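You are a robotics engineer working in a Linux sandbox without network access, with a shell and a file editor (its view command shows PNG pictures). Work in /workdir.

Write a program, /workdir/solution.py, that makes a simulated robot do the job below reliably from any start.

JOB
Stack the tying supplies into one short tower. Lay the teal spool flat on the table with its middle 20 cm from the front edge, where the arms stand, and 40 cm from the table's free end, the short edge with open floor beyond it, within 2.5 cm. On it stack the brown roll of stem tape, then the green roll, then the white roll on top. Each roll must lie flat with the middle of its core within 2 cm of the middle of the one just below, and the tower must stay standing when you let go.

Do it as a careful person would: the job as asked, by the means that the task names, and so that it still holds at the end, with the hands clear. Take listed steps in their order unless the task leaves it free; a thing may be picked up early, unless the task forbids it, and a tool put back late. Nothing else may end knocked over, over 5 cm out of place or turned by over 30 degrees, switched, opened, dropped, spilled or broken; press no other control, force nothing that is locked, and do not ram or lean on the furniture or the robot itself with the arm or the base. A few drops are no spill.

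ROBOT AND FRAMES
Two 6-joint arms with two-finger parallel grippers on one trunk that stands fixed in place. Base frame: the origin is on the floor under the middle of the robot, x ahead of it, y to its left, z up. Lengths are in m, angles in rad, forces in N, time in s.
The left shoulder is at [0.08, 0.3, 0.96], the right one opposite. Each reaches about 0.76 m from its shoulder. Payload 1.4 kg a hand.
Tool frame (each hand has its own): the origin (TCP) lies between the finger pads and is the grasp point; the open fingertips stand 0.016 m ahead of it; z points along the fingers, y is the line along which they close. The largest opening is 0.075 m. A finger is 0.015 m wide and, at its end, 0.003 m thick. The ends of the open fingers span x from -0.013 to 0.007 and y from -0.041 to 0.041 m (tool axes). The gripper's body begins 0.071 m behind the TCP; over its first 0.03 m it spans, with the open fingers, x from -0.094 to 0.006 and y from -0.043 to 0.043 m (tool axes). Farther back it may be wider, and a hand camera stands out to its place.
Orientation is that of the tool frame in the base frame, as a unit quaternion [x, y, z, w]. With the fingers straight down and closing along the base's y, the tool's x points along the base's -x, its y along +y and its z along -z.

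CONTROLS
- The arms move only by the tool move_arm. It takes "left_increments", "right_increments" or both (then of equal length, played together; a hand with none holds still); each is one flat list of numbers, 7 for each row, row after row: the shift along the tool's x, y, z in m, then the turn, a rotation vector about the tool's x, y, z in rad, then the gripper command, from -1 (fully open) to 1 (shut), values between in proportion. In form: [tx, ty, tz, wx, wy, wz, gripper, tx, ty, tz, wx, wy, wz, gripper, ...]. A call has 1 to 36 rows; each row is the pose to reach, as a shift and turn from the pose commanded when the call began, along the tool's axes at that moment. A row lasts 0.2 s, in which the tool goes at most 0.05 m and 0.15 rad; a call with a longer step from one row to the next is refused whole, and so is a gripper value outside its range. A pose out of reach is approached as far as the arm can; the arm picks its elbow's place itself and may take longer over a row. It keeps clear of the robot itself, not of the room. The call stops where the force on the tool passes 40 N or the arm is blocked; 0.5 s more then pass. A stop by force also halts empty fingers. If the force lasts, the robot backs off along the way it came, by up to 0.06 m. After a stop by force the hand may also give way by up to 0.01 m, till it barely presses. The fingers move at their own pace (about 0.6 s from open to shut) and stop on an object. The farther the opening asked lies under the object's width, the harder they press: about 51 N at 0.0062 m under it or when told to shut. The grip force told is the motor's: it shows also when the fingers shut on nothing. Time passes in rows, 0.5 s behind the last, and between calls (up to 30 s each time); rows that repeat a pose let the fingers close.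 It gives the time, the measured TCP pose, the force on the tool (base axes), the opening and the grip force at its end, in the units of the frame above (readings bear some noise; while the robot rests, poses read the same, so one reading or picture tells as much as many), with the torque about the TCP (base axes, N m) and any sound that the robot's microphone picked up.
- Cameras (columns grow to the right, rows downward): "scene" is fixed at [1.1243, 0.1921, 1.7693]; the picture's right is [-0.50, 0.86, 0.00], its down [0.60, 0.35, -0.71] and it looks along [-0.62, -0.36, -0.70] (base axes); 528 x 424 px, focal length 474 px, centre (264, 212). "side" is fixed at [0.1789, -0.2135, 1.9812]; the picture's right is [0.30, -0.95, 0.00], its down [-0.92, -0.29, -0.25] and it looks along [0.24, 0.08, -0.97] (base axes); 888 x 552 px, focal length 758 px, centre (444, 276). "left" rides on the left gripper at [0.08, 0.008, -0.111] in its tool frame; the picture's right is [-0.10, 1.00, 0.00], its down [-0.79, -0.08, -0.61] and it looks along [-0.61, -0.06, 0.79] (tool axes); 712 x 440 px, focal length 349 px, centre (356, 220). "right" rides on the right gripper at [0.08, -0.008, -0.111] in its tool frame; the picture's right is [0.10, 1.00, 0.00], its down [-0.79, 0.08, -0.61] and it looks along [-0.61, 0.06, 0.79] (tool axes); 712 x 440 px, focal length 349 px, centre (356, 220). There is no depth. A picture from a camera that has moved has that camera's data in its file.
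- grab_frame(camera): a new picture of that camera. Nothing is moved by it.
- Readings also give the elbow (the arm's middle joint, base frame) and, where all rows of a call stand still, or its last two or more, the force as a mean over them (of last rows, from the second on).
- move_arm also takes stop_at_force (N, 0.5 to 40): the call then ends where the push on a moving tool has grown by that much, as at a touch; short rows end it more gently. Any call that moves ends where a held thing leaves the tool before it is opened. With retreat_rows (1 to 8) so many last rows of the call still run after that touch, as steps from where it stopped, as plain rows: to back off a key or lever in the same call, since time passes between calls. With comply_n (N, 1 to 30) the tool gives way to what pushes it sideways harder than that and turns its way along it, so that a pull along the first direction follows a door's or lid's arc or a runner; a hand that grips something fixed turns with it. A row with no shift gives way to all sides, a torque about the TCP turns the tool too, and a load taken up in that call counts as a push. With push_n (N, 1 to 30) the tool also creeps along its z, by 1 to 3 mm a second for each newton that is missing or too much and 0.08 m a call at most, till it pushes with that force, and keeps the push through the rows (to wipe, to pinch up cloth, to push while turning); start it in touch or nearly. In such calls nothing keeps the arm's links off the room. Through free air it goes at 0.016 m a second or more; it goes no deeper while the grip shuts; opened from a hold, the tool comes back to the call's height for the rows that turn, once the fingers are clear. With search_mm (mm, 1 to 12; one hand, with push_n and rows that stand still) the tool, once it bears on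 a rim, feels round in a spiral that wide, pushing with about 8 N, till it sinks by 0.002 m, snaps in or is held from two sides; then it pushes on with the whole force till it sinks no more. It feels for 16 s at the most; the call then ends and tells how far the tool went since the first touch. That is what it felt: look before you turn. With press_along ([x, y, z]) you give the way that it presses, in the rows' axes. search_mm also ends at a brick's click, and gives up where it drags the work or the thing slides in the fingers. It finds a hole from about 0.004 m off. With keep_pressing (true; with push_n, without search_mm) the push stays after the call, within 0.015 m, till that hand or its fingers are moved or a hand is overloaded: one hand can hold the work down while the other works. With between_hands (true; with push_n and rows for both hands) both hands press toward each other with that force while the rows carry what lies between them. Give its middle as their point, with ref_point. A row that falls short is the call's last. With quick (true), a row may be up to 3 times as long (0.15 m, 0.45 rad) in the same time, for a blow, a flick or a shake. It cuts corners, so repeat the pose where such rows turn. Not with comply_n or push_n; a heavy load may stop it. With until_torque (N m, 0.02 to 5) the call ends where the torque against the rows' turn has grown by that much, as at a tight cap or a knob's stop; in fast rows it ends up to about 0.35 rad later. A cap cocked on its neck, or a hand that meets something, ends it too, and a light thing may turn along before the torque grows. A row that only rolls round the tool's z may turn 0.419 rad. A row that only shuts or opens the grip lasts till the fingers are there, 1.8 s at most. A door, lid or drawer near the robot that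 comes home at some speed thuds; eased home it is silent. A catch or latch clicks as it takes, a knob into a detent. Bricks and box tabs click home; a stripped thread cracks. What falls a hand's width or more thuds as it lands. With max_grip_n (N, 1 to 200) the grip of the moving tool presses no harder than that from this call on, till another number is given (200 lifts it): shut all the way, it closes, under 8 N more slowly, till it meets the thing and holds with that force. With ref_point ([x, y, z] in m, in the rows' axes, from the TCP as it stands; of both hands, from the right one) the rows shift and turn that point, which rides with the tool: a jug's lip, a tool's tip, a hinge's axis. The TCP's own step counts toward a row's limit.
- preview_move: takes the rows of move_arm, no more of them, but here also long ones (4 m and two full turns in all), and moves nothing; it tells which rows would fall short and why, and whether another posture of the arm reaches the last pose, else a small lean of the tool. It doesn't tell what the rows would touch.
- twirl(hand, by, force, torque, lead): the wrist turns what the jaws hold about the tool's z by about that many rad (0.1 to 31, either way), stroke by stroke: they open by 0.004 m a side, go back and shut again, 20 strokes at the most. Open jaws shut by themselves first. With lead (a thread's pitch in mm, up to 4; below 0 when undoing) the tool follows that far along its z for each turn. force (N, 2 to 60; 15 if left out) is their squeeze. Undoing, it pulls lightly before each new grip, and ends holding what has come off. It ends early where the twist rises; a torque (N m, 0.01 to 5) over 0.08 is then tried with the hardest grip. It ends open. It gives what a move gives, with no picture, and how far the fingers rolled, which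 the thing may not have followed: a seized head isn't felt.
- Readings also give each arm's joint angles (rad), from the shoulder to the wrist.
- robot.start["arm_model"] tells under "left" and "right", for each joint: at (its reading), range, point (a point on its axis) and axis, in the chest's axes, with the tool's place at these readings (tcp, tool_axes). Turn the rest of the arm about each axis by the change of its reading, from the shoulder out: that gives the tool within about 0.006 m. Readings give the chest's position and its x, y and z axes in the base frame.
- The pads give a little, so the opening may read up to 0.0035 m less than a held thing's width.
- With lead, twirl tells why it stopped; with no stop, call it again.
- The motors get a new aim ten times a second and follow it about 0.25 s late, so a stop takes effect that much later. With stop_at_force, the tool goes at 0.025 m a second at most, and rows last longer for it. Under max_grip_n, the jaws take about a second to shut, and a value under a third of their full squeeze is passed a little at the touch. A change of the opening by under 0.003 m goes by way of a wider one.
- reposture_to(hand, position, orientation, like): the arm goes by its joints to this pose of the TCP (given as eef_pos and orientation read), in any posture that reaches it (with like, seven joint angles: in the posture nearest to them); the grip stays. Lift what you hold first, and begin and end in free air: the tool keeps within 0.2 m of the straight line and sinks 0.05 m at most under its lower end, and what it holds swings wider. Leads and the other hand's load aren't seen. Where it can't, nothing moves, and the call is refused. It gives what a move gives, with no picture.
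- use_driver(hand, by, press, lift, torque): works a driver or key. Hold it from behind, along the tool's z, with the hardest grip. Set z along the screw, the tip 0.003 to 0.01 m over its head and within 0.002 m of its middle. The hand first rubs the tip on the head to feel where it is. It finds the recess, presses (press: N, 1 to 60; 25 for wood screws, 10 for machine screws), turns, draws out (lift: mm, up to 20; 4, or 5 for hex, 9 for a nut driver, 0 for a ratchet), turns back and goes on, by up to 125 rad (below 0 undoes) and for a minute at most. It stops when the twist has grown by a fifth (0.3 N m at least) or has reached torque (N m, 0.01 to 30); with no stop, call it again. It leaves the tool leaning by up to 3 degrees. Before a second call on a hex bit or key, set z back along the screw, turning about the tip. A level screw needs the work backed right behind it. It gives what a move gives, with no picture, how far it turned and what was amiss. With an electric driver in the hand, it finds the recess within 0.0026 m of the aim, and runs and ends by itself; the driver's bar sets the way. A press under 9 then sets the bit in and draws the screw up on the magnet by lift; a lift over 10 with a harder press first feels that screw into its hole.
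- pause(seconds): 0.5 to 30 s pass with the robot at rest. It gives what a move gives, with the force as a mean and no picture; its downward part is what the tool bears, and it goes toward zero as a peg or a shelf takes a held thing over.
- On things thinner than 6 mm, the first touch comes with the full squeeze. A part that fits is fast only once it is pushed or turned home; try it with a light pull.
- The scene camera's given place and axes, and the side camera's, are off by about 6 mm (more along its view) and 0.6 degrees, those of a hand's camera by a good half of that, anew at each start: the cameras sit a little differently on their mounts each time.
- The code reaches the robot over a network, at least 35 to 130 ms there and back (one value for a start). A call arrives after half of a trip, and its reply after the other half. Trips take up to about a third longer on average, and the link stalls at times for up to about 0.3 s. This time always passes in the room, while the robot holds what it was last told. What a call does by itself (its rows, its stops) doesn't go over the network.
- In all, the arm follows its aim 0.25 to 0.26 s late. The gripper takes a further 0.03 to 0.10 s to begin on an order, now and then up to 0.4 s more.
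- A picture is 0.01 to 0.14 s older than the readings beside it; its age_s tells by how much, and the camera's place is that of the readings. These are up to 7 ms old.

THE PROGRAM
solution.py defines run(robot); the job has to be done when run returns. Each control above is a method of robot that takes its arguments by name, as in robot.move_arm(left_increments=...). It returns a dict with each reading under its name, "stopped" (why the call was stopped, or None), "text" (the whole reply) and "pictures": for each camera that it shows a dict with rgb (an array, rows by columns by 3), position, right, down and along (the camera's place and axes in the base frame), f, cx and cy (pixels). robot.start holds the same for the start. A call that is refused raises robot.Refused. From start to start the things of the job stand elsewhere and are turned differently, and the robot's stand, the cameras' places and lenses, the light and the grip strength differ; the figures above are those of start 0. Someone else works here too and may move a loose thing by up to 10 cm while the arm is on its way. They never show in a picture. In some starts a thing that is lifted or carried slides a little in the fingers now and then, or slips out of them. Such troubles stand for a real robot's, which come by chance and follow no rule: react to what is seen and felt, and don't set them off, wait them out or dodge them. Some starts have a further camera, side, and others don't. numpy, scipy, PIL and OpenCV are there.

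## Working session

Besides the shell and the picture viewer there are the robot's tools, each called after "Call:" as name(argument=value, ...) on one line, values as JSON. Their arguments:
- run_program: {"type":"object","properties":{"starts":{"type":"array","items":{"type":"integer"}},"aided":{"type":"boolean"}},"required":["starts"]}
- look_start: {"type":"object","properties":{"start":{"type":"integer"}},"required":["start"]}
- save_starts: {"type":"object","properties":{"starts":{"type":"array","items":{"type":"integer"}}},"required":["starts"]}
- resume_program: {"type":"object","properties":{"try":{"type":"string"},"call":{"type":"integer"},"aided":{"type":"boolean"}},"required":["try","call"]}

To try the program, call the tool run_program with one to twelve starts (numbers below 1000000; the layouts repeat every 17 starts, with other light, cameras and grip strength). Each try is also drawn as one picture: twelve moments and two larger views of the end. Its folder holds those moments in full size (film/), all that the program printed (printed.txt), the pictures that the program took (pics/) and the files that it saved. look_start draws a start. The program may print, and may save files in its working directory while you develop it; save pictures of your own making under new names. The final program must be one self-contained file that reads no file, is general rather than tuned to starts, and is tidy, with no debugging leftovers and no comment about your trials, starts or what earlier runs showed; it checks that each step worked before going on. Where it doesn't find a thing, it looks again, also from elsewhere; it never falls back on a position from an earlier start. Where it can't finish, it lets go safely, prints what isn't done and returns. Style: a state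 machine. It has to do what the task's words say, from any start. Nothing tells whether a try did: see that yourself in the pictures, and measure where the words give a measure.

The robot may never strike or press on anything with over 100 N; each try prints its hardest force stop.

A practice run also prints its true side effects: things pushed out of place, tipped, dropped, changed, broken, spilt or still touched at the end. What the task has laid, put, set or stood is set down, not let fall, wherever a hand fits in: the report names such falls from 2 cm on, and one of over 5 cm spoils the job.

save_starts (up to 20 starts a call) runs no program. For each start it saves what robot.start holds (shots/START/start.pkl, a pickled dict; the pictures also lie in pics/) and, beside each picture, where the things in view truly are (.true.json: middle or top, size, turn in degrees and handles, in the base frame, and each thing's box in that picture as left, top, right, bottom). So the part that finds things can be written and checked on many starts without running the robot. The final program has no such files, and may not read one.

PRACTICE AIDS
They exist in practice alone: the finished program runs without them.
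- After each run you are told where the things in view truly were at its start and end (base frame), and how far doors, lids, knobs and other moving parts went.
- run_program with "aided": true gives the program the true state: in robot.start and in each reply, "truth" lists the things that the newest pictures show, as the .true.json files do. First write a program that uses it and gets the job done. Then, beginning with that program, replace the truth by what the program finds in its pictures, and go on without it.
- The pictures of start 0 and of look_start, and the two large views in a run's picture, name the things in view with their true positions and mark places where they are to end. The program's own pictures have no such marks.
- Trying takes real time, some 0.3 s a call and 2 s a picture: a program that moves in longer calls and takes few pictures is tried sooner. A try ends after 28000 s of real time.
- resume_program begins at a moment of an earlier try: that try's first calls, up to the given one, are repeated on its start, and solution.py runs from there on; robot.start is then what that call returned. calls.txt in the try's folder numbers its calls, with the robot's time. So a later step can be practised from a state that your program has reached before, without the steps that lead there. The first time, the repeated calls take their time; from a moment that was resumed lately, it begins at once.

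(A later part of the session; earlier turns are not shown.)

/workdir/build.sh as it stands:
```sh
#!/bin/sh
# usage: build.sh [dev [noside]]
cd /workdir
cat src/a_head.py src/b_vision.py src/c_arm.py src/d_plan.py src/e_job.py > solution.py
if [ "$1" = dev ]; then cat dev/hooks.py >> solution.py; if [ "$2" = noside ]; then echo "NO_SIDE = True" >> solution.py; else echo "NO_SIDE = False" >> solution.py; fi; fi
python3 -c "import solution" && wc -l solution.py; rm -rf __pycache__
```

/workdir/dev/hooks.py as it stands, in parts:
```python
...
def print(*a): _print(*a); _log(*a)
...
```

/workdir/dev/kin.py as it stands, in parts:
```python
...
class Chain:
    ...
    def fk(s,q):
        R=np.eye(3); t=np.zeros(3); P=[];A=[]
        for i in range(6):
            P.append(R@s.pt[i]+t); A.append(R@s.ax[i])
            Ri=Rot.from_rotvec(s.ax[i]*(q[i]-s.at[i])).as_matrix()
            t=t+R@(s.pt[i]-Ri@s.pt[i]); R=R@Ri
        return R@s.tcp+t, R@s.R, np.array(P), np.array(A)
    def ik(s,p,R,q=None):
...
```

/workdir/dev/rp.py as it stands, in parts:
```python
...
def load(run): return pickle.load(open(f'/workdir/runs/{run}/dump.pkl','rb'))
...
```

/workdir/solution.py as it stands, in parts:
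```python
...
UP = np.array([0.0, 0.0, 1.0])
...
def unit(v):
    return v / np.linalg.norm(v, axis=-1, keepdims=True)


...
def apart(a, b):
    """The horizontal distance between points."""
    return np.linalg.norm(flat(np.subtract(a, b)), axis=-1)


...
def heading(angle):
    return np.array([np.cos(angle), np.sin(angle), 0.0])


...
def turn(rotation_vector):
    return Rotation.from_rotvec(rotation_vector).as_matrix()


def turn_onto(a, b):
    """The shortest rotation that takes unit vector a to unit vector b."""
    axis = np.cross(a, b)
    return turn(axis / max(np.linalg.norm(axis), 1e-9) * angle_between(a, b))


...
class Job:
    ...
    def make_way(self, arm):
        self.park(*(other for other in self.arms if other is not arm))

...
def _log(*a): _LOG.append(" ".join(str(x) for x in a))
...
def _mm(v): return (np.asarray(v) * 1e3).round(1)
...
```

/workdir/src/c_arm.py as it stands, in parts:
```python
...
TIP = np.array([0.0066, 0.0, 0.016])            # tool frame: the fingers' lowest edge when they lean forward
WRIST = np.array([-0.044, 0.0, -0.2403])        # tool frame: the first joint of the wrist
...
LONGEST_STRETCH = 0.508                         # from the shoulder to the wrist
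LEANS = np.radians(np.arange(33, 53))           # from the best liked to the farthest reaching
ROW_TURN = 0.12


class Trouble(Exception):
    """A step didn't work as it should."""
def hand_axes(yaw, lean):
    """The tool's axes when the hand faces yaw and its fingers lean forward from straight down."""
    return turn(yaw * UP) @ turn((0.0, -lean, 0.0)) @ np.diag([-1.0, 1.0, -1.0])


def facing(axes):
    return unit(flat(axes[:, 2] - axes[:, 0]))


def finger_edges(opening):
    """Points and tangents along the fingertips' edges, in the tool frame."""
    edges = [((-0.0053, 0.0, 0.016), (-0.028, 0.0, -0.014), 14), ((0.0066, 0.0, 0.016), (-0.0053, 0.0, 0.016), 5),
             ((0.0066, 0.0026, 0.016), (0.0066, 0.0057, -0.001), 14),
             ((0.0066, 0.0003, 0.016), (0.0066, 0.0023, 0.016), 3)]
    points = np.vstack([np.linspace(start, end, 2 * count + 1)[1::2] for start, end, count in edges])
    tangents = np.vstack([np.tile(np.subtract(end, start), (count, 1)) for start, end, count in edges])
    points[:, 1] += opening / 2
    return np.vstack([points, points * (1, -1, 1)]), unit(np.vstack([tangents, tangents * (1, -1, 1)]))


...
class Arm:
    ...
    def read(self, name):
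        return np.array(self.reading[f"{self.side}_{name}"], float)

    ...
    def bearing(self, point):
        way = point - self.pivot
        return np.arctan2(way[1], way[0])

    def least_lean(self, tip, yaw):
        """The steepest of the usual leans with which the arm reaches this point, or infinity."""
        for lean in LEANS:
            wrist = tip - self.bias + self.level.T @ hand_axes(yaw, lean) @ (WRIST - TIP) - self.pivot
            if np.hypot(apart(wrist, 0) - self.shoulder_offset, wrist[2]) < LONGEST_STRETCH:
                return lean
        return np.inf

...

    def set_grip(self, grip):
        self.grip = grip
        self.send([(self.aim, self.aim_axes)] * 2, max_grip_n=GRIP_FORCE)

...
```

View /workdir/runs/009_start4/film.png

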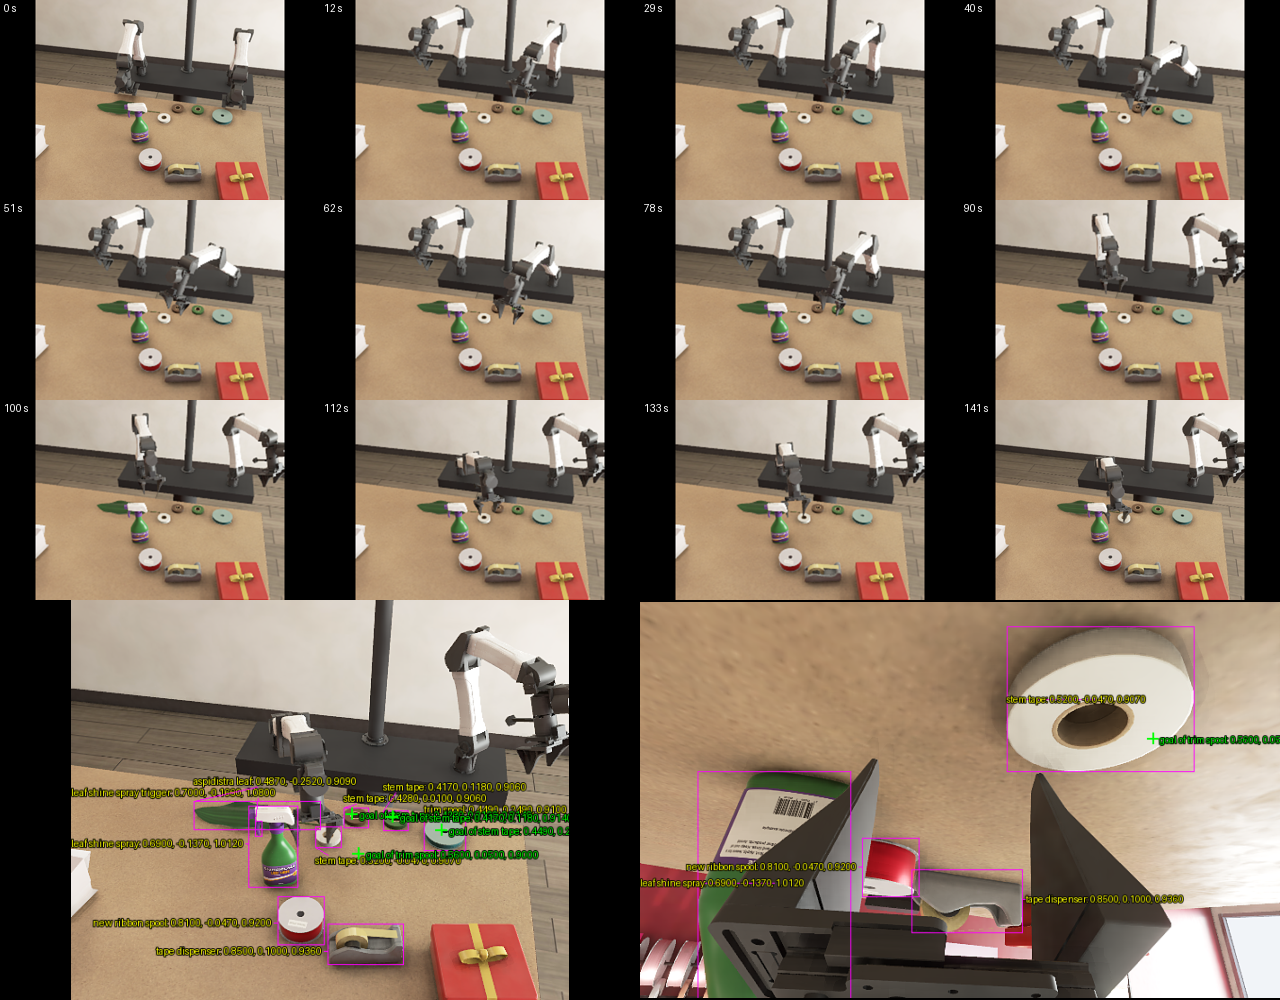

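```bash
cd /workdir && tail -5 runs/009_start4/calls.txt; ls runs/009_start4 runs/009_start4/film
```

```text
140 136.7 s move_arm
141 137.6 s move_arm
142 138.6 s move_arm
143 139.4 s move_arm
144 140.9 s move_arm
runs/009_start4:
calls.txt
film
film.png
pics
printed.txt
solution.py

runs/009_start4/film:
00_0s.png
01_12s.png
02_29s.png
03_40s.png
04_51s.png
05_62s.png
06_78s.png
07_90s.png
08_100s.png
09_112s.png
10_133s.png
11_141s.png
```

```bash
cd /workdir && cat > dev/t11.py <<'EOF'
import sys,pickle; sys.path.insert(0,'dev')
from kin import *
np.set_printoptions(precision=1,suppress=True,linewidth=200)
model,chest,M=pickle.load(open(sys.argv[1],'rb'))
C={s:Chain(model[s],np.array(chest)) for s in ('left','right')}
rows=[]
for side,q0,q,aim,aa,pos,ra,F in M:
    c=C[side]; q=q[c.keep]; q0=q0[c.keep]
    p,R,P,A=c.fk(q)
    qa,err=c.ik(p+aim-pos, aa@ra.T@R, q)
    rows.append((side,(q-q0)*1e3,(qa-q)*1e3,np.linalg.norm(p-pos)*1e3,q[2],(aim-pos)*1e3))
for r in rows[25:50]: print(r[0][0],'move',r[1],'lag',r[2],'fk %.1f elbow %.2f'%(r[3],r[4]),r[5])
for side in C:
  for blk in range(3):
    R=[r for r in rows if r[0]==side][blk*25:blk*25+25]
    mv=np.array([r[1] for r in R]); lag=np.array([r[2] for r in R])
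    print(side,blk,'elbow %.2f'%np.mean([r[4] for r in R]),' | '.join('%5.1f(%.1f) %5.1f(%.1f)'%(np.median(lag[mv[:,j]>3,j]),np.std(lag[mv[:,j]>3,j]),np.median(lag[mv[:,j]<-3,j]),np.std(lag[mv[:,j]<-3,j])) for j in range(6)))
EOF
python3 dev/t11.py runs/009_start2/moves.pkl 2>/dev/null
```

```text
l move [  0.  -2. -19. -12.   0.   1.] lag [  6.1 139.6 -26.  139.3  -7.4 -11. ] fk 0.8 elbow 0.29 [ 14.9 -13.8   3.5]
l move [  4. -26.  -5.   3.   0.   0.] lag [  5.6 172.8 -21.  163.7  -6.8  -8.8] fk 0.9 elbow 0.28 [ 16.6 -14.5  -8.8]
l move [ 2. 14. 52. 13. -2.  0.] lag [  9.  136.3 -73.  120.5  -3.6  -4.6] fk 0.8 elbow 0.33 [ 18.5 -17.5  15.8]
l move [  1.  -2. -42. -13.   0.   0.] lag [  8.6 148.7 -31.  149.8  -0.   -3.6] fk 0.6 elbow 0.29 [ 14.4 -14.2   1.3]
l move [ -5. -35. -10.  35.  -2.  -5.] lag [  1.4 172.8 -21.  157.8  -4.5  -8.8] fk 0.5 elbow 0.28 [ 20.2 -13.3  -5.7]
l move [ 0.  7. -5.  4.  0.  0.] lag [ 22.  180.5 -16.  213.2   4.1   6.4] fk 0.2 elbow 0.28 [ 15.6 -23.5   4.3]
l move [  4.  16.  -9. -11.   0.   0.] lag [ 25.  174.5  -7.  219.5   7.8  12.7] fk 1.0 elbow 0.27 [ 13.6 -24.1   5.2]
l move [-2.  2. -2.  4.  0.  0.] lag [  6.2 226.6  -5.  245.9  -2.7  -4.6] fk 0.8 elbow 0.27 [ 30.4 -22.6   1.3]
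l move [  -2. -215.  510. -269.    0.    0.] lag [   6.2  375.1 -515.   367.7   -3.5   -4.6] fk 0.4 elbow 0.78 [ 30.8 -22.8  13.6]
l move [4. 0. 0. 2. 0. 0.] lag [   4.4  378.6 -515.   361.4   -3.4   -4.4] fk 0.9 elbow 0.78 [ 32.5 -22.8  12.1]
l move [ -7.  -2.  21. -11.  -3.  -5.] lag [   1.8  372.5 -536.   353.5   -5.    -7.5] fk 0.4 elbow 0.80 [ 33.2 -21.3  15.2]
l move [ 0.  0. -2.  2.  0.  0.] lag [   4.5  380.4 -534.   359.7   -3.6   -5.3] fk 0.2 elbow 0.79 [ 34.  -23.4  14.6]
l move [0. 0. 0. 0. 0. 0.] lag [   4.1  370.9 -534.   346.5   -3.7   -5.6] fk 0.2 elbow 0.79 [ 32.6 -22.3  13.9]
l move [3. 0. 0. 0. 0. 0.] lag [   6.4  375.8 -534.   352.3    0.1   -2. ] fk 0.4 elbow 0.79 [ 32.7 -23.5  13.8]
l move [  4. -64. 155. -94.   2.   5.] lag [  11.3  385.9 -689.   356.6    3.7    1.8] fk 0.2 elbow 0.95 [ 30.7 -25.2  13.9]
l move [  0.   1. -31.  12.   0.   0.] lag [   7.7  405.  -658.   369.6    2.1   -0.2] fk 0.9 elbow 0.92 [ 32.1 -23.9   8.4]
l move [  0.  30. -70.  28.   0.   0.] lag [   8.1  406.9 -588.   371.2    0.8   -0.3] fk 0.4 elbow 0.85 [ 31.1 -23.8   2.6]
l move [  15.   91. -197.  113.    7.   11.] lag [   6.8  368.2 -391.   370.4    2.1    1.8] fk 1.0 elbow 0.65 [ 31.6 -23.9   4. ]
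l move [  4.  -9.  54. -29.   1.   1.] lag [   8.2  365.8 -445.   367.6    3.8    3.5] fk 0.7 elbow 0.70 [ 31.  -24.5  11.9]
l move [   0.  178. -356.  181.    0.    0.] lag [  5.5 251.5 -89.  307.    3.1   0.2] fk 0.4 elbow 0.35 [ 33.3 -24.1   9.6]
l move [  -2. -110.  230. -124.    0.    0.] lag [   6.5  326.6 -319.   377.9    2.8    2. ] fk 0.6 elbow 0.58 [ 30.  -22.7  16. ]
l move [  0. -43.  56. -14.   0.   0.] lag [   5.1  341.8 -375.   362.7    1.5   -0.9] fk 0.6 elbow 0.64 [ 30.4 -22.   13.3]
l move [-10. -20.  44. -14.  -3.  -7.] lag [   1.3  350.  -419.   359.    -3.1   -6.3] fk 0.3 elbow 0.68 [ 32.6 -20.9  15.7]
l move [  8. -26.  21.   4.   5.   7.] lag [  11.3  352.  -440.   368.6    2.     1.9] fk 0.6 elbow 0.70 [ 28.1 -24.7  18. ]
l move [  0. -19.  49. -32.  -2.   0.] lag [   5.8  364.2 -489.   353.8   -0.9    0.1] fk 0.5 elbow 0.75 [ 30.3 -22.8  13.6]
left 0 elbow 1.66   5.5(2.7)  -4.9(3.2) |   7.5(2.4) -10.2(3.2) |   6.3(3.5)  -9.7(4.4) |   5.3(2.7)  -8.1(2.3) |   8.4(1.8)  -2.8(2.7) |   7.3(1.7)  -6.9(3.0)
left 1 elbow 0.59   7.5(6.2)   1.4(0.2) | 216.0(101.6) 351.0(75.6) | -442.5(152.4) -28.5(245.1) | 276.4(95.6) 356.6(88.1) |   2.1(0.1)  -5.0(0.0) |   1.8(0.0)  -7.5(1.0)
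left 2 elbow 0.78  19.9(2.5)  11.6(3.6) | 384.6(27.1) 363.4(17.0) | -489.0(81.7) -471.5(120.9) | 381.2(12.8) 374.5(8.7) |   8.0(1.2)  -0.1(0.4) |  10.8(1.7)  -1.2(0.9)
right 0 elbow 1.65   2.9(0.9)  -4.7(1.2) |  10.8(1.9) -11.3(2.4) |   5.1(3.1)  -9.3(3.7) |   5.9(2.8)  -6.4(2.9) |   4.6(0.9)  -6.9(1.6) |   5.7(1.3)  -5.1(1.7)
right 1 elbow 0.48   5.2(2.7)   2.2(2.1) | 171.1(114.6) 297.1(18.7) | -326.0(99.5) -46.5(112.1) | 305.3(127.2) 302.4(28.2) |   3.2(0.0)  -9.9(0.0) |   3.7(0.0)  -5.1(2.5)
right 2 elbow 0.67  13.9(1.7)   8.0(0.9) | 334.3(20.3) 326.7(16.2) | -464.0(74.2) -386.0(89.5) | 324.2(14.9) 316.0(12.2) |  11.4(1.0)  -0.8(0.0) |   9.4(0.5)  -1.0(0.6)
```

```bash
cd /workdir && cp -r src src_v1 && python3 - <<'EOF'
import re
p='src/c_arm.py'; s=open(p).read()
a=s.index("    def least_lean(self"); b=s.index("    def set_grip(self")
new='''    def reaches(self, tip, axes):
        wrist = tip - self.bias + self.level.T @ axes @ (WRIST - TIP) - self.pivot
        return np.hypot(apart(wrist, 0) - self.shoulder_offset, wrist[2]) < LONGEST_STRETCH

    def within_reach(self, tip, axes):
        """These axes, leaning as much farther forward as the arm needs to reach this point."""
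        sideways = np.cross(facing(axes), UP)
        leaned = (turn(extra * sideways) @ axes for extra in np.radians(np.arange(0, 35, 0.5)))
        for option in leaned:
            if lean_of(option) > UTMOST_LEAN:
                break
            if self.reaches(tip, option):
                return option
        raise Trouble(f"the {self.side} arm can't reach that far")

    def least_lean(self, tip, yaw):
        """The steepest of the usual leans with which the arm reaches this point, or infinity."""
        return next((lean for lean in LEANS if self.reaches(tip, hand_axes(yaw, lean))), np.inf)

    def axes_towards(self, tip):
        """The hand's axes for reaching straight out to this point."""
        return self.within_reach(tip, hand_axes(self.bearing(tip), LEANS[0]))

    def jacobian(self):
        """How the TCP shifts and turns as each joint turns."""
        model = self.robot.start["arm_model"][self.side]
        rotation, shift, points, axes = np.eye(3), np.zeros(3), [], []
        for point, axis, angle in zip(np.array(model["point"]), np.array(model["axis"]),
                                      self.read("joint angles") - model["at"]):
            if axis.any():
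                points.append(rotation @ point + shift)
                axes.append(rotation @ axis)
                rotation = rotation @ turn(angle * axis)
                shift = points[-1] - rotation @ point
        return np.hstack([np.cross(axes, rotation @ model["tcp"] + shift - points), axes]).T

    def lead(self, aim, aim_axes):
        """An aim beyond this one, by as much as friction keeps each joint that has to turn behind."""
        jacobian = self.jacobian()
        need, lag = (np.linalg.solve(jacobian, np.append(centre - self.read("eef_pos"), swing(self.read_axes, axes)))
                     for centre, axes in ((aim, aim_axes), (self.aim, self.aim_axes)))
        lead = jacobian @ (np.clip(need / 0.0015, -1, 1) * np.clip(lag * np.sign(need), *JOINT_LAG))
        return aim + lead[:3], turn(lead[3:]) @ aim_axes

    def go(self, *poses, pace=0.035, exactly=False):
        """Go through (tip, axes) poses in straight lines, pace metres a row."""
        aims = []
        for tip, axes in poses:
            axes = self.within_reach(tip, axes)
            aims.append((tip - axes @ TIP - self.bias, self.level.T @ axes))
        if exactly:
            aims[-1] = self.lead(*aims[-1])
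        path = [(self.aim, self.aim_axes)]
        for aim, aim_axes in aims:
            start, start_axes = path[-1]
            way, turning = aim - start, swing(start_axes, aim_axes)
            count = int(max(np.linalg.norm(way) / pace, np.linalg.norm(turning) / ROW_TURN)) + 1
            path += [(start + way * share, turn(turning * share) @ start_axes)
                     for share in np.arange(1, count + 1) / count]
        for first in range(1, len(path), 36):
            self.send(path[first:first + 36])

    def send(self, path, **options):
        """Play one row for each aim of the path."""
        rows = [(*(self.aim_axes.T @ (aim - self.aim)), *(self.aim_axes.T @ swing(self.aim_axes, axes)), self.grip)
                for aim, axes in path]
        self.reading = self.robot.move_arm(**{f"{self.side}_increments": np.ravel(rows).tolist()}, **options)
        self.aim, self.aim_axes = path[-1]
        missed = re.findall(r"row (\\d+)", "".join(re.findall(r"out of reach.*", self.reading["text"])))
        fault = self.reading["stopped"] or (str(len(path)) in missed and "its aim is out of reach")
        if fault:
            self.aim, self.aim_axes = self.read("eef_pos"), self.read_axes
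            raise Trouble(f"the {self.side} arm fell short: {fault}")

    def settle(self, tip, axes, tolerance=0.0015, pace=0.015):
        """Go to a pose, and on until the fingertips are there."""
        for _ in range(4):
            self.go((tip, axes), pace=pace, exactly=True)
            if np.linalg.norm(tip - self.tip) < tolerance:
                return

'''
s=s[:a]+new+s[b:]
s=s.replace('''LEANS = np.radians(np.arange(33, 53))           # from the best liked to the farthest reaching
''','''LEANS = np.radians(np.arange(33, 53))           # from the best liked to the farthest reaching
UTMOST_LEAN = np.radians(58)
JOINT_LAG = 0.005, 0.025                        # the least and the most that a joint is taken to trail its aim
''')
s=s.replace('''def finger_edges(''','''def lean_of(axes):
    return np.arctan2(axes[:, 2] @ facing(axes), -axes[2, 2])


def finger_edges(''')
open(p,'w').write(s)
p='src/a_head.py'; s=open(p).read()
s=s.replace('''def turn_onto(''','''def swing(start, end):
    """The rotation vector that takes one set of axes to another."""
    return Rotation.from_matrix(end @ start.T).as_rotvec()


def turn_onto(''')
open(p,'w').write(s)
EOF
cat > dev/x4.py <<'EOF'

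def run(robot):
    rng = np.random.default_rng(1); M = []
    job = Job(robot)
    arm = job.arms[0]
    job.make_way(arm)
    for p in ((0.42, 0.12), (0.54, 0.0), (0.62, 0.08)):
        base = np.array([p[0], p[1] * arm.outward, 0.97]); axes = arm.axes_towards(base)
        arm.go((base, axes))
        t = base; E = []
        for i in range(14):
            size = rng.choice([0.003, 0.008, 0.025])
            t = base + 0.3 * (t - base) + size * unit(rng.normal(size=3))
            e = []
            for k in range(3):
                arm.go((t, axes), pace=0.015, exactly=True); e.append(np.linalg.norm(arm.tip - t) * 1e3)
            E.append(e)
        print(p, "lean %.0f" % np.degrees(lean_of(axes)), np.percentile(E, [50, 90, 100], axis=0).T.round(1).tolist(), np.abs(arm.read("contact_force")).max())
    for d in (0.004, 0.004, 0.004, 0.004, 0.02):
        try: arm.send([(arm.aim + d * facing(axes), arm.aim_axes)])
        except Trouble as e: print(e)
        print(_mm(arm.aim - arm.read("eef_pos")), arm.read("joint angles")[3], arm.read("contact_force"), [l for l in arm.reading["text"].split("\n") if not l.startswith(("left_", "right_", "chest", "time"))])
EOF
./build.sh dev && cat dev/x4.py >> solution.py
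```

```text
1411 solution.py
```

Call:
run_program(starts=[2,13], aided=true)

```text
start 2: the program ran to its end; ended at 117 s after 136 calls; force stops 0; side effects: none; picture: runs/010_start2/film.png
truly, at the start (base frame, m): trim spool middle [0.55, 0.134, 0.91], turned 100.0 degrees; bouquet table top [0.63, 0.0, 0.9], turned -90.0 degrees; stem tape middle [0.422, -0.068, 0.906], turned -24.0 degrees; stem tape middle [0.43, 0.034, 0.906], turned -145.0 degrees; stem tape middle [0.618, -0.075, 0.906], turned -109.0 degrees; aspidistra leaf middle [0.487, -0.344, 0.909], turned -85.0 degrees; leaf shine spray middle [0.69, -0.229, 1.012], turned 110.0 degrees; leaf shine spray trigger middle [0.7, -0.258, 1.08], turned to -0.0 degrees (shut 0.0, open 20.0)
truly, at the end (base frame, m): trim spool middle [0.55, 0.134, 0.91], turned 100.0 degrees; bouquet table top [0.63, 0.0, 0.9], turned -90.0 degrees; stem tape middle [0.422, -0.068, 0.906], turned -24.0 degrees; stem tape middle [0.43, 0.034, 0.906], turned -145.0 degrees; stem tape middle [0.618, -0.075, 0.906], turned -109.0 degrees; tape dispenser middle [0.85, 0.1, 0.936], turned -75.0 degrees; new ribbon spool middle [0.81, -0.139, 0.92], turned -90.0 degrees; aspidistra leaf middle [0.487, -0.344, 0.909], turned -85.0 degrees; leaf shine spray middle [0.69, -0.229, 1.012], turned 110.0 degrees; leaf shine spray trigger middle [0.7, -0.258, 1.08], turned to -0.0 degrees (shut 0.0, open 20.0); box lid middle [0.87, 0.33, 0.972], turned -78.0 degrees; gift box middle [0.87, 0.33, 0.936], turned -78.0 degrees; black box lid middle [1.073, 0.075, 0.923], turned -70.0 degrees
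truly, parts that move: leaf shine spray trigger turns from 0 (shut) to 20 (open) degrees: -0 at the start, -0 to -0 on the way, -0 at the end
(0.42, 0.12) lean 33 [[1.9, 4.3, 6.3], [1.3, 2.6, 3.2], [1.4, 3.1, 3.3]] 3.0
(0.54, 0.0) lean 35 [[3.8, 10.0, 10.0], [3.6, 5.2, 6.1], [2.8, 6.2, 9.3]] 3.6
(0.62, 0.08) lean 41 [[5.3, 10.2, 13.9], [2.6, 5.4, 7.7], [3.4, 7.1, 8.2]] 3.1
[-0.7 -0.5 -4.9] 0.508 [-4.4  2.8 -1.1] ["left joints allow a turn about the tool's z of: [2.094, -2.094]"]
[ 0.7 -0.6 -2.6] 0.422 [-9.   4.6 -3. ] ["left joints allow a turn about the tool's z of: [2.094, -2.094]"]
[ 2.1 -1.3 -4.5] 0.333 [-5.9  2.1  0.5] ["left joints allow a turn about the tool's z of: [2.094, -2.094]"]
the left arm fell short: its aim is out of reach
[0. 0. 0.] 0.298 [-4.   2.2 -0.5] ['left hand out of reach, approached as far as the arm can: row 1 (row 1: the arm is stretched; short by 0.004 m and 0.0 rad)', "left joints allow a turn about the tool's z of: [2.094, -2.094]"]
the left arm fell short: its aim is out of reach
[0. 0. 0.] 0.284 [-1.1  0.7  0. ] ['left hand out of reach, approached as far as the arm can: row 1 (row 1: the arm is stretched; short by 0.019 m and 0.0 rad)', "left joints allow a turn about the tool's z of: [2.094, -2.094]"]

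start 13: the program ran to its end; ended at 130 s after 136 calls; force stops 0; side effects: none; picture: runs/010_start13/film.png
truly, at the start (base frame, m): trim spool middle [0.452, 0.221, 0.91], turned -90.0 degrees; bouquet table top [0.63, 0.0, 0.9], turned -90.0 degrees; stem tape middle [0.438, -0.009, 0.906], turned -179.0 degrees; stem tape middle [0.432, 0.11, 0.906], turned -145.0 degrees; stem tape middle [0.479, -0.09, 0.906], turned -90.0 degrees; aspidistra leaf middle [0.446, -0.295, 0.909], turned -85.0 degrees; leaf shine spray middle [0.649, -0.18, 1.012], turned 110.0 degrees; leaf shine spray trigger middle [0.659, -0.209, 1.08], turned to -0.0 degrees (shut 0.0, open 20.0)
truly, at the end (base frame, m): trim spool middle [0.452, 0.221, 0.91], turned -90.0 degrees; bouquet table top [0.63, 0.0, 0.9], turned -90.0 degrees; stem tape middle [0.438, -0.009, 0.906], turned -179.0 degrees; stem tape middle [0.432, 0.11, 0.906], turned -145.0 degrees; stem tape middle [0.479, -0.09, 0.906], turned -90.0 degrees; new ribbon spool middle [0.769, -0.09, 0.92], turned -90.0 degrees; tape dispenser middle [0.85, 0.1, 0.936], turned -75.0 degrees; leaf shine spray middle [0.649, -0.18, 1.012], turned 110.0 degrees; aspidistra leaf middle [0.446, -0.295, 0.909], turned -85.0 degrees; leaf shine spray trigger middle [0.659, -0.209, 1.08], turned to -0.0 degrees (shut 0.0, open 20.0); box lid middle [0.87, 0.33, 0.972], turned -78.0 degrees; gift box middle [0.87, 0.33, 0.936], turned -78.0 degrees
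truly, parts that move: leaf shine spray trigger turns from 0 (shut) to 20 (open) degrees: -0 at the start, -0 to -0 on the way, -0 at the end
(0.42, 0.12) lean 33 [[1.9, 2.8, 3.2], [1.7, 2.3, 3.1], [1.2, 2.1, 2.4]] 1.4
(0.54, 0.0) lean 35 [[4.2, 9.3, 12.6], [3.2, 4.2, 4.7], [2.9, 5.7, 8.5]] 3.1
(0.62, 0.08) lean 42 [[4.3, 6.0, 14.6], [2.1, 5.9, 12.8], [2.4, 5.0, 10.9]] 4.0
[-0.3 -2.9 -1.8] 0.602 [-11.8   3.7  -4.4] ["left joints allow a turn about the tool's z of: [2.094, -2.094]"]
[-1.8 -2.4 -7.5] 0.485 [0.8 0.2 1.6] ["left joints allow a turn about the tool's z of: [2.094, -2.094]"]
[-0.5 -3.4 -6.2] 0.365 [-1.   0.2  1.4] ["left joints allow a turn about the tool's z of: [0.524, -0.524]"]
the left arm fell short: its aim is out of reach
[0. 0. 0.] 0.368 [ 2.2 -1.2  2.5] ['left hand out of reach, approached as far as the arm can: row 1 (row 1: the arm is stretched; short by 0.005 m and 0.0 rad)', "left joints allow a turn about the tool's z of: [2.094, -2.094]"]
the left arm fell short: its aim is out of reach
[0. 0. 0.] 0.367 [ 1.1 -0.4  1.5] ['left hand out of reach, approached as far as the arm can: row 1 (row 1: the arm is stretched; short by 0.019 m and 0.0 rad)', "left joints allow a turn about the tool's z of: [2.094, -2.094]"]
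```

```bash
cd /workdir && cat > dev/x4.py <<'EOF'

def run(robot):
    rng = np.random.default_rng(1); M = []
    job = Job(robot)
    arm = job.arms[0]
    job.make_way(arm)
    def jt(c, a): return np.linalg.solve(arm.jacobian(), np.append(c - arm.read("eef_pos"), swing(arm.read_axes, a))) * 1e3
    for p, extra in (((0.54, 0.0), 0), ((0.54, 0.0), 6)):
        base = np.array([p[0], p[1] * arm.outward, 0.97]); axes = arm.axes_towards(base)
        axes = hand_axes(arm.bearing(base), lean_of(axes) + np.radians(extra))
        arm.go((base, axes))
        t = base; E = []
        for i in range(10):
            size = rng.choice([0.003, 0.008, 0.025])
            t = base + 0.3 * (t - base) + size * unit(rng.normal(size=3))
            e = []
            for k in range(3):
                ax = arm.within_reach(t, axes)
                need = jt(t - ax @ TIP, ax); q0 = arm.read("joint angles")
                arm.go((t, axes), pace=0.015, exactly=True); e.append(np.linalg.norm(arm.tip - t) * 1e3)
                mv = (arm.read("joint angles") - q0)[[0, 1, 3, 4, 5, 6]] * 1e3
                _log("#", i, k, "elbow %.2f" % arm.read("joint angles")[3], "need", need[:4].round(), "moved", mv[:4].round(), "lag", jt(arm.aim, arm.aim_axes)[:4].round(), "err", _mm(arm.tip - t))
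            arm.reading = robot.pause(seconds=1.0); _log("#   after pause", _mm(arm.tip - t))
            E.append(e)
        print(p, "lean %.0f" % np.degrees(lean_of(axes)), np.percentile(E, [50, 90, 100], axis=0).T.round(1).tolist(), np.abs(arm.read("contact_force")).max())
    open("log.txt", "w").write("\n".join(_LOG) + "\n")
EOF
./build.sh dev && cat dev/x4.py >> solution.py
```

```text
1411 solution.py
```

Call:
run_program(starts=[2], aided=true)

```text
start 2: the program ran to its end; ended at 89 s after 84 calls; force stops 0; side effects: none; picture: runs/011_start2/film.png
truly, at the start (base frame, m): trim spool middle [0.55, 0.134, 0.91], turned 100.0 degrees; bouquet table top [0.63, 0.0, 0.9], turned -90.0 degrees; stem tape middle [0.422, -0.068, 0.906], turned -24.0 degrees; stem tape middle [0.43, 0.034, 0.906], turned -145.0 degrees; stem tape middle [0.618, -0.075, 0.906], turned -109.0 degrees; aspidistra leaf middle [0.487, -0.344, 0.909], turned -85.0 degrees; leaf shine spray middle [0.69, -0.229, 1.012], turned 110.0 degrees; leaf shine spray trigger middle [0.7, -0.258, 1.08], turned to -0.0 degrees (shut 0.0, open 20.0)
truly, at the end (base frame, m): trim spool middle [0.55, 0.134, 0.91], turned 100.0 degrees; bouquet table top [0.63, 0.0, 0.9], turned -90.0 degrees; stem tape middle [0.422, -0.068, 0.906], turned -24.0 degrees; stem tape middle [0.43, 0.034, 0.906], turned -145.0 degrees; stem tape middle [0.618, -0.075, 0.906], turned -109.0 degrees; leaf shine spray middle [0.69, -0.229, 1.012], turned 110.0 degrees; aspidistra leaf middle [0.487, -0.344, 0.909], turned -85.0 degrees; leaf shine spray trigger middle [0.7, -0.258, 1.08], turned to -0.0 degrees (shut 0.0, open 20.0); new ribbon spool middle [0.81, -0.139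, 0.92], turned -90.0 degrees; tape dispenser middle [0.85, 0.1, 0.936], turned -75.0 degrees
truly, parts that move: leaf shine spray trigger turns from 0 (shut) to 20 (open) degrees: -0 at the start, -0 to -0 on the way, -0 at the end
(0.54, 0.0) lean 35 [[4.9, 6.1, 7.3], [2.4, 6.4, 10.3], [2.9, 6.3, 8.2]] 5.7
(0.54, 0.0) lean 41 [[4.4, 6.4, 6.5], [2.2, 4.1, 6.0], [2.4, 4.0, 4.7]] 1.2
```

```bash
cd /workdir && grep '^#' runs/011_start2/log.txt | sed 's/\. / /g; s/\.\]/]/g; s/  */ /g' | sed -n '1,24p;41,64p'
```

```text
# 0 0 elbow 0.64 need [ -5 44 -35 7] moved [ -4 56 -51 30] lag [ -5 20 -22 10] err [-2.7 0.7 -2.9]
# 0 1 elbow 0.69 need [ -1 -8 10 -18] moved [ -1 -11 47 -39] lag [ -3 -9 -22 8] err [ -1.5 0.5 -10.1]
# 0 2 elbow 0.66 need [ -1 -4 -26 13] moved [ 0 0 -33 14] lag [ -4 -10 -20 7] err [ 0.2 -0.4 -0.2]
# after pause [ 0.3 -0.3 0.2]
# 1 0 elbow 0.62 need [ -6 22 -43 24] moved [ -9 7 -35 20] lag [ -3 19 -32 18] err [0.7 1.6 5.6]
# 1 1 elbow 0.60 need [ 2 12 -3 2] moved [ 3 16 -19 17] lag [ 3 19 -18 9] err [-1.6 -0.8 1.8]
# 1 2 elbow 0.62 need [ -2 -1 9 -10] moved [ -3 0 14 -16] lag [-3 -6 5 -3] err [ 1.5 1.8 -2 ]
# after pause [ 1.4 1.7 -1.9]
# 2 0 elbow 0.62 need [ 6 -13 -1 11] moved [10 -7 7 0] lag [ 0 -8 -15 17] err [-0.9 -3.1 -4.8]
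# 2 1 elbow 0.63 need [ -5 -3 -13 12] moved [ -5 -14 9 7] lag [ -5 -0 -32 21] err [-1.4 1.2 -0.7]
# 2 2 elbow 0.62 need [ 0 8 -15 3] moved [ 2 2 -11 9] lag [ -0 15 -39 21] err [-2.6 0.1 0.8]
# after pause [-2.6 0 1 ]
# 3 0 elbow 0.60 need [ 11 16 -15 -22] moved [ 9 10 -22 -30] lag [ 8 24 -27 8] err [ 3.3 -0.2 6.5]
# 3 1 elbow 0.61 need [ 3 9 0 13] moved [ 5 16 8 7] lag [ 5 15 -0 8] err [-0.6 -1.3 -5.8]
# 3 2 elbow 0.62 need [ -3 -13 4 -2] moved [-4 -3 14 -7] lag [ -4 -16 -1 -2] err [-0.1 0.6 -8.2]
# after pause [ 0.2 1.1 -8.4]
# 4 0 elbow 0.62 need [ -2 -21 8 8] moved [ -2 -12 0 11] lag [ -6 -25 14 -1] err [-0.1 -0.6 -2.8]
# 4 1 elbow 0.64 need [ -1 -10 11 -6] moved [ 0 -19 23 -9] lag [ -2 -16 -1 -1] err [-1.2 1 0 ]
# 4 2 elbow 0.62 need [ -0 8 -13 3] moved [ 0 10 -28 14] lag [-0 7 2 0] err [-0.5 -0.5 2.7]
# after pause [-0.6 -0.4 2.3]
# 5 0 elbow 0.63 need [ 6 -18 33 -2] moved [ 5 -3 11 2] lag [ 6 -25 35 -14] err [ 3.1 -0.3 -1.7]
# 5 1 elbow 0.66 need [ 1 -20 30 -9] moved [ 2 -21 34 -11] lag [ 4 -19 11 -7] err [-1.3 -0.9 -0.8]
# 5 2 elbow 0.65 need [ -2 5 -11 5] moved [ -5 8 -13 9] lag [-2 -2 4 -3] err [ 0.7 1.5 -1.2]
# after pause [1.1 1.7 1.1]
# 0 0 elbow 0.99 need [21 -7 -8 3] moved [ 21 -7 -11 5] lag [ 5 -15 -8 4] err [-0.8 0.1 0.5]
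# 0 1 elbow 0.99 need [-0 2 -1 -2] moved [-3 0 0 -7] lag [ 2 7 -8 1] err [1.4 0.3 1.2]
# 0 2 elbow 0.98 need [ 3 2 -2 6] moved [ 5 0 -5 9] lag [ 4 10 -10 5] err [-0.2 0.1 1.3]
# after pause [-0.2 -0.1 1.4]
# 1 0 elbow 1.01 need [-8 2 10 -9] moved [ -9 0 28 -23] lag [-5 11 -9 5] err [-0.6 -0.1 -3.5]
# 1 1 elbow 1.01 need [ -0 0 -13 9] moved [ 2 0 -2 7] lag [ -2 2 -19 8] err [-1 1 -3.6]
# 1 2 elbow 0.98 need [ -1 -0 -10 3] moved [ -2 0 -24 9] lag [-4 -1 -6 -0] err [ 0.9 -0.1 3.8]
# after pause [ 1 -0.1 4.1]
# 2 0 elbow 1.15 need [ 26 -112 186 -66] moved [ 28 -92 164 -59] lag [ 4 -16 7 -2] err [ 0.8 -1.5 -4.5]
# 2 1 elbow 1.15 need [ -2 -12 4 3] moved [-3 -7 0 5] lag [ -1 -20 10 3] err [ 1.1 1.4 -1.4]
# 2 2 elbow 1.15 need [ 4 -4 3 -3] moved [ 3 -4 0 2] lag [ 4 -20 12 -7] err [-0.7 -0.5 0.2]
# after pause [-0.7 -0.5 0.3]
# 3 0 elbow 1.04 need [ -24 68 -109 40] moved [ -24 56 -109 36] lag [ -4 20 -12 11] err [0.3 0.7 6.4]
# 3 1 elbow 1.03 need [ 1 14 -6 5] moved [ 3 18 -10 11] lag [ 2 16 -5 5] err [-0.6 -1 -0.2]
# 3 2 elbow 1.03 need [-2 -4 8 -7] moved [-3 0 0 0] lag [ -2 -7 9 -10] err [0.7 1.6 0.1]
# after pause [0.7 1.4 0.2]
# 4 0 elbow 0.97 need [ -5 24 -37 11] moved [ -9 21 -54 21] lag [-1 7 9 -3] err [1.3 0.4 5.7]
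# 4 1 elbow 0.98 need [ 4 2 15 -8] moved [ 5 1 7 -4] lag [ 3 8 20 -14] err [-0.4 -0.8 3.4]
# 4 2 elbow 0.99 need [-2 1 11 -9] moved [-5 -1 14 -7] lag [ -1 8 11 -10] err [ 0.2 1.7 -0.8]
# after pause [ 0.1 1.5 -0.7]
# 5 0 elbow 1.22 need [ -19 -97 241 -145] moved [ -19 -75 221 -138] lag [-4 -8 -3 -2] err [-1 1 -6.3]
# 5 1 elbow 1.21 need [ 1 -5 -13 7] moved [ 3 0 -6 11] lag [ 2 -16 -6 -2] err [-2.5 -0.3 -5.5]
# 5 2 elbow 1.21 need [-2 -8 -1 -7] moved [ -5 -11 -4 -9] lag [ -2 -11 -2 -3] err [1.7 1.5 2.5]
# after pause [1.8 1.7 2.6]
```

```bash
cd /workdir && cat > dev/x4.py <<'EOF'

def run(robot):
    job = Job(robot)
    arm = job.arms[0]
    job.make_way(arm)
    DELTA = np.array([5, 10, 7, 6, 5, 5]) * 1e-3
    play = np.zeros(6)
    def tw(c0, a0, c, a): return np.linalg.solve(arm.jacobian(), np.append(c - c0, swing(a0, a)))
    def move(c, a, pace=0.015):
        nonlocal play
        c0, a0 = arm.aim, arm.aim_axes
        n = int(np.linalg.norm(c - c0) / pace) + 1
        arm.send([(c0 + (c - c0) * s, turn(swing(a0, a) * s) @ a0) for s in np.arange(1, n + 1) / n])
        play = np.clip(play + tw(c0, a0, c, a), -DELTA, DELTA)
    def step(name, k, c, a):
        pos, ra = arm.read("eef_pos"), arm.read_axes
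        need = tw(pos, ra, c, a); J = arm.jacobian(); want = np.clip(need / 0.002, -1, 1) * DELTA
        tiperr = c + a @ TIP - arm.tip
        if name == "A": move(c, a) if k == 0 else move(arm.aim + tiperr, arm.aim_axes)
        if name in "BE":
            d = J @ (need + np.where(np.abs(need) > 0.002, want - play, 0)); move(arm.aim + d[:3], turn(d[3:]) @ arm.aim_axes, 0.015 if name == "B" else 0.004)
        if name == "C":
            if k == 0: d = J @ want; move(c + d[:3], turn(d[3:]) @ a)
            else: move(arm.aim + 0.7 * tiperr, arm.aim_axes)
        if name == "D": move(*arm.lead(c, a))
    for p in ((0.45, 0.0), (0.56, -0.04)):
        base = np.array([p[0], p[1], 0.965]); axes = arm.axes_towards(base + 0.015 * (UP + heading(arm.bearing(base))))
        arm.go((base, axes))
        for name in "ABCDE":
            rng = np.random.default_rng(1); t = base; E = []
            for i in range(12):
                t = base + 0.3 * (t - base) + rng.choice([0.005, 0.012, 0.015]) * unit(rng.normal(size=3))
                e = []
                for k in range(3):
                    step(name, k, t - axes @ TIP, axes); d = arm.tip - t; e += [apart(d, 0) * 1e3, abs(d[2]) * 1e3]
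                E.append(e)
            print(p, name, "h/v rms", np.sqrt(np.mean(np.square(E), axis=0)).round(1).tolist(), "max", np.max(E, axis=0).round().astype(int).tolist())
EOF
./build.sh dev && cat dev/x4.py >> solution.py
```

```text
1411 solution.py
```

Call:
run_program(starts=[2,8], aided=true)

```text
start 2: the program ran to its end; ended at 318 s after 364 calls; force stops 0; side effects: none; picture: runs/012_start2/film.png
truly, at the start (base frame, m): trim spool middle [0.55, 0.134, 0.91], turned 100.0 degrees; bouquet table top [0.63, 0.0, 0.9], turned -90.0 degrees; stem tape middle [0.422, -0.068, 0.906], turned -24.0 degrees; stem tape middle [0.43, 0.034, 0.906], turned -145.0 degrees; stem tape middle [0.618, -0.075, 0.906], turned -109.0 degrees; aspidistra leaf middle [0.487, -0.344, 0.909], turned -85.0 degrees; leaf shine spray middle [0.69, -0.229, 1.012], turned 110.0 degrees; leaf shine spray trigger middle [0.7, -0.258, 1.08], turned to -0.0 degrees (shut 0.0, open 20.0)
truly, at the end (base frame, m): trim spool middle [0.55, 0.134, 0.91], turned 100.0 degrees; bouquet table top [0.63, 0.0, 0.9], turned -90.0 degrees; stem tape middle [0.422, -0.147, 0.906], turned -24.0 degrees; stem tape middle [0.43, 0.034, 0.906], turned -145.0 degrees; stem tape middle [0.618, -0.075, 0.906], turned -109.0 degrees; leaf shine spray middle [0.69, -0.229, 1.012], turned 110.0 degrees; leaf shine spray trigger middle [0.7, -0.258, 1.08], turned to -0.0 degrees (shut 0.0, open 20.0); aspidistra leaf middle [0.487, -0.344, 0.909], turned -85.0 degrees; new ribbon spool middle [0.81, -0.139, 0.92], turned -90.0 degrees; tape dispenser middle [0.85, 0.1, 0.936], turned -75.0 degrees
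truly, parts that move: leaf shine spray trigger turns from 0 (shut) to 20 (open) degrees: -0 at the start, -0 to -0 on the way, -0 at the end
(0.45, 0.0) A h/v rms [2.1, 4.2, 1.1, 2.9, 1.1, 2.4] max [4, 6, 2, 5, 2, 7]
(0.45, 0.0) B h/v rms [1.2, 1.8, 1.5, 1.6, 1.2, 1.2] max [2, 3, 2, 3, 2, 2]
(0.45, 0.0) C h/v rms [1.4, 1.7, 1.2, 0.9, 0.9, 0.9] max [3, 3, 2, 2, 1, 2]
(0.45, 0.0) D h/v rms [1.7, 3.6, 1.7, 1.9, 1.4, 1.8] max [4, 6, 3, 4, 2, 4]
(0.45, 0.0) E h/v rms [1.9, 1.4, 1.4, 1.1, 1.5, 1.7] max [3, 2, 3, 2, 3, 5]
(0.56, -0.04) A h/v rms [2.6, 6.4, 1.3, 3.5, 1.7, 4.4] max [4, 11, 2, 6, 4, 11]
(0.56, -0.04) B h/v rms [1.6, 3.7, 1.3, 1.9, 2.0, 2.6] max [3, 6, 2, 3, 4, 5]
(0.56, -0.04) C h/v rms [1.2, 4.1, 1.1, 2.2, 1.2, 2.7] max [2, 8, 2, 5, 2, 7]
(0.56, -0.04) D h/v rms [1.2, 6.3, 1.6, 1.9, 1.3, 2.6] max [2, 12, 3, 3, 3, 5]
(0.56, -0.04) E h/v rms [1.7, 3.9, 1.4, 2.9, 1.8, 2.2] max [3, 7, 2, 6, 3, 4]

start 8: the program ran to its end; ended at 314 s after 364 calls; force stops 0; side effects: none; picture: runs/012_start8/film.png
truly, at the start (base frame, m): trim spool middle [0.489, 0.134, 0.91], turned -138.0 degrees; bouquet table top [0.63, -0.05, 0.9], turned -90.0 degrees; stem tape middle [0.463, -0.136, 0.906], turned -111.0 degrees; stem tape middle [0.429, -0.01, 0.906], turned 154.0 degrees; stem tape middle [0.553, -0.123, 0.906], turned 94.0 degrees; aspidistra leaf middle [0.487, -0.381, 0.909], turned -85.0 degrees; leaf shine spray middle [0.69, -0.266, 1.012], turned 110.0 degrees; leaf shine spray trigger middle [0.7, -0.295, 1.08], turned to -0.0 degrees (shut 0.0, open 20.0)
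truly, at the end (base frame, m): trim spool middle [0.489, 0.134, 0.91], turned -138.0 degrees; bouquet table top [0.63, -0.05, 0.9], turned -90.0 degrees; stem tape middle [0.463, -0.136, 0.906], turned -111.0 degrees; stem tape middle [0.429, -0.01, 0.906], turned 154.0 degrees; stem tape middle [0.553, -0.123, 0.906], turned 94.0 degrees; leaf shine spray middle [0.69, -0.266, 1.012], turned 110.0 degrees; aspidistra leaf middle [0.487, -0.381, 0.909], turned -85.0 degrees; new ribbon spool middle [0.81, -0.176, 0.92], turned -90.0 degrees; leaf shine spray trigger middle [0.7, -0.295, 1.08], turned to -0.0 degrees (shut 0.0, open 20.0); tape dispenser middle [0.85, 0.05, 0.936], turned -75.0 degrees
truly, parts that move: leaf shine spray trigger turns from 0 (shut) to 20 (open) degrees: -0 at the start, -0 to -0 on the way, -0 at the end
(0.45, 0.0) A h/v rms [2.0, 4.6, 1.3, 3.3, 1.1, 2.1] max [3, 8, 3, 7, 2, 4]
(0.45, 0.0) B h/v rms [2.0, 2.6, 1.7, 1.9, 1.9, 2.1] max [3, 5, 3, 4, 3, 4]
(0.45, 0.0) C h/v rms [1.6, 1.8, 1.3, 2.0, 1.0, 2.1] max [3, 3, 3, 4, 2, 4]
(0.45, 0.0) D h/v rms [1.6, 3.6, 1.5, 1.4, 1.8, 1.6] max [2, 6, 2, 3, 3, 3]
(0.45, 0.0) E h/v rms [1.8, 1.9, 1.4, 1.7, 1.6, 2.1] max [3, 5, 2, 4, 3, 5]
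(0.56, -0.04) A h/v rms [2.2, 7.1, 1.1, 2.7, 1.0, 3.1] max [3, 9, 2, 6, 2, 7]
(0.56, -0.04) B h/v rms [1.8, 5.9, 1.5, 2.3, 1.6, 2.3] max [4, 12, 3, 5, 3, 6]
(0.56, -0.04) C h/v rms [1.9, 4.9, 1.7, 3.1, 1.1, 3.5] max [4, 10, 3, 9, 2, 11]
(0.56, -0.04) D h/v rms [2.3, 6.1, 1.3, 2.1, 1.4, 2.8] max [4, 11, 2, 4, 2, 7]
(0.56, -0.04) E h/v rms [2.1, 4.0, 1.8, 2.4, 1.3, 3.5] max [4, 9, 3, 6, 2, 7]
```

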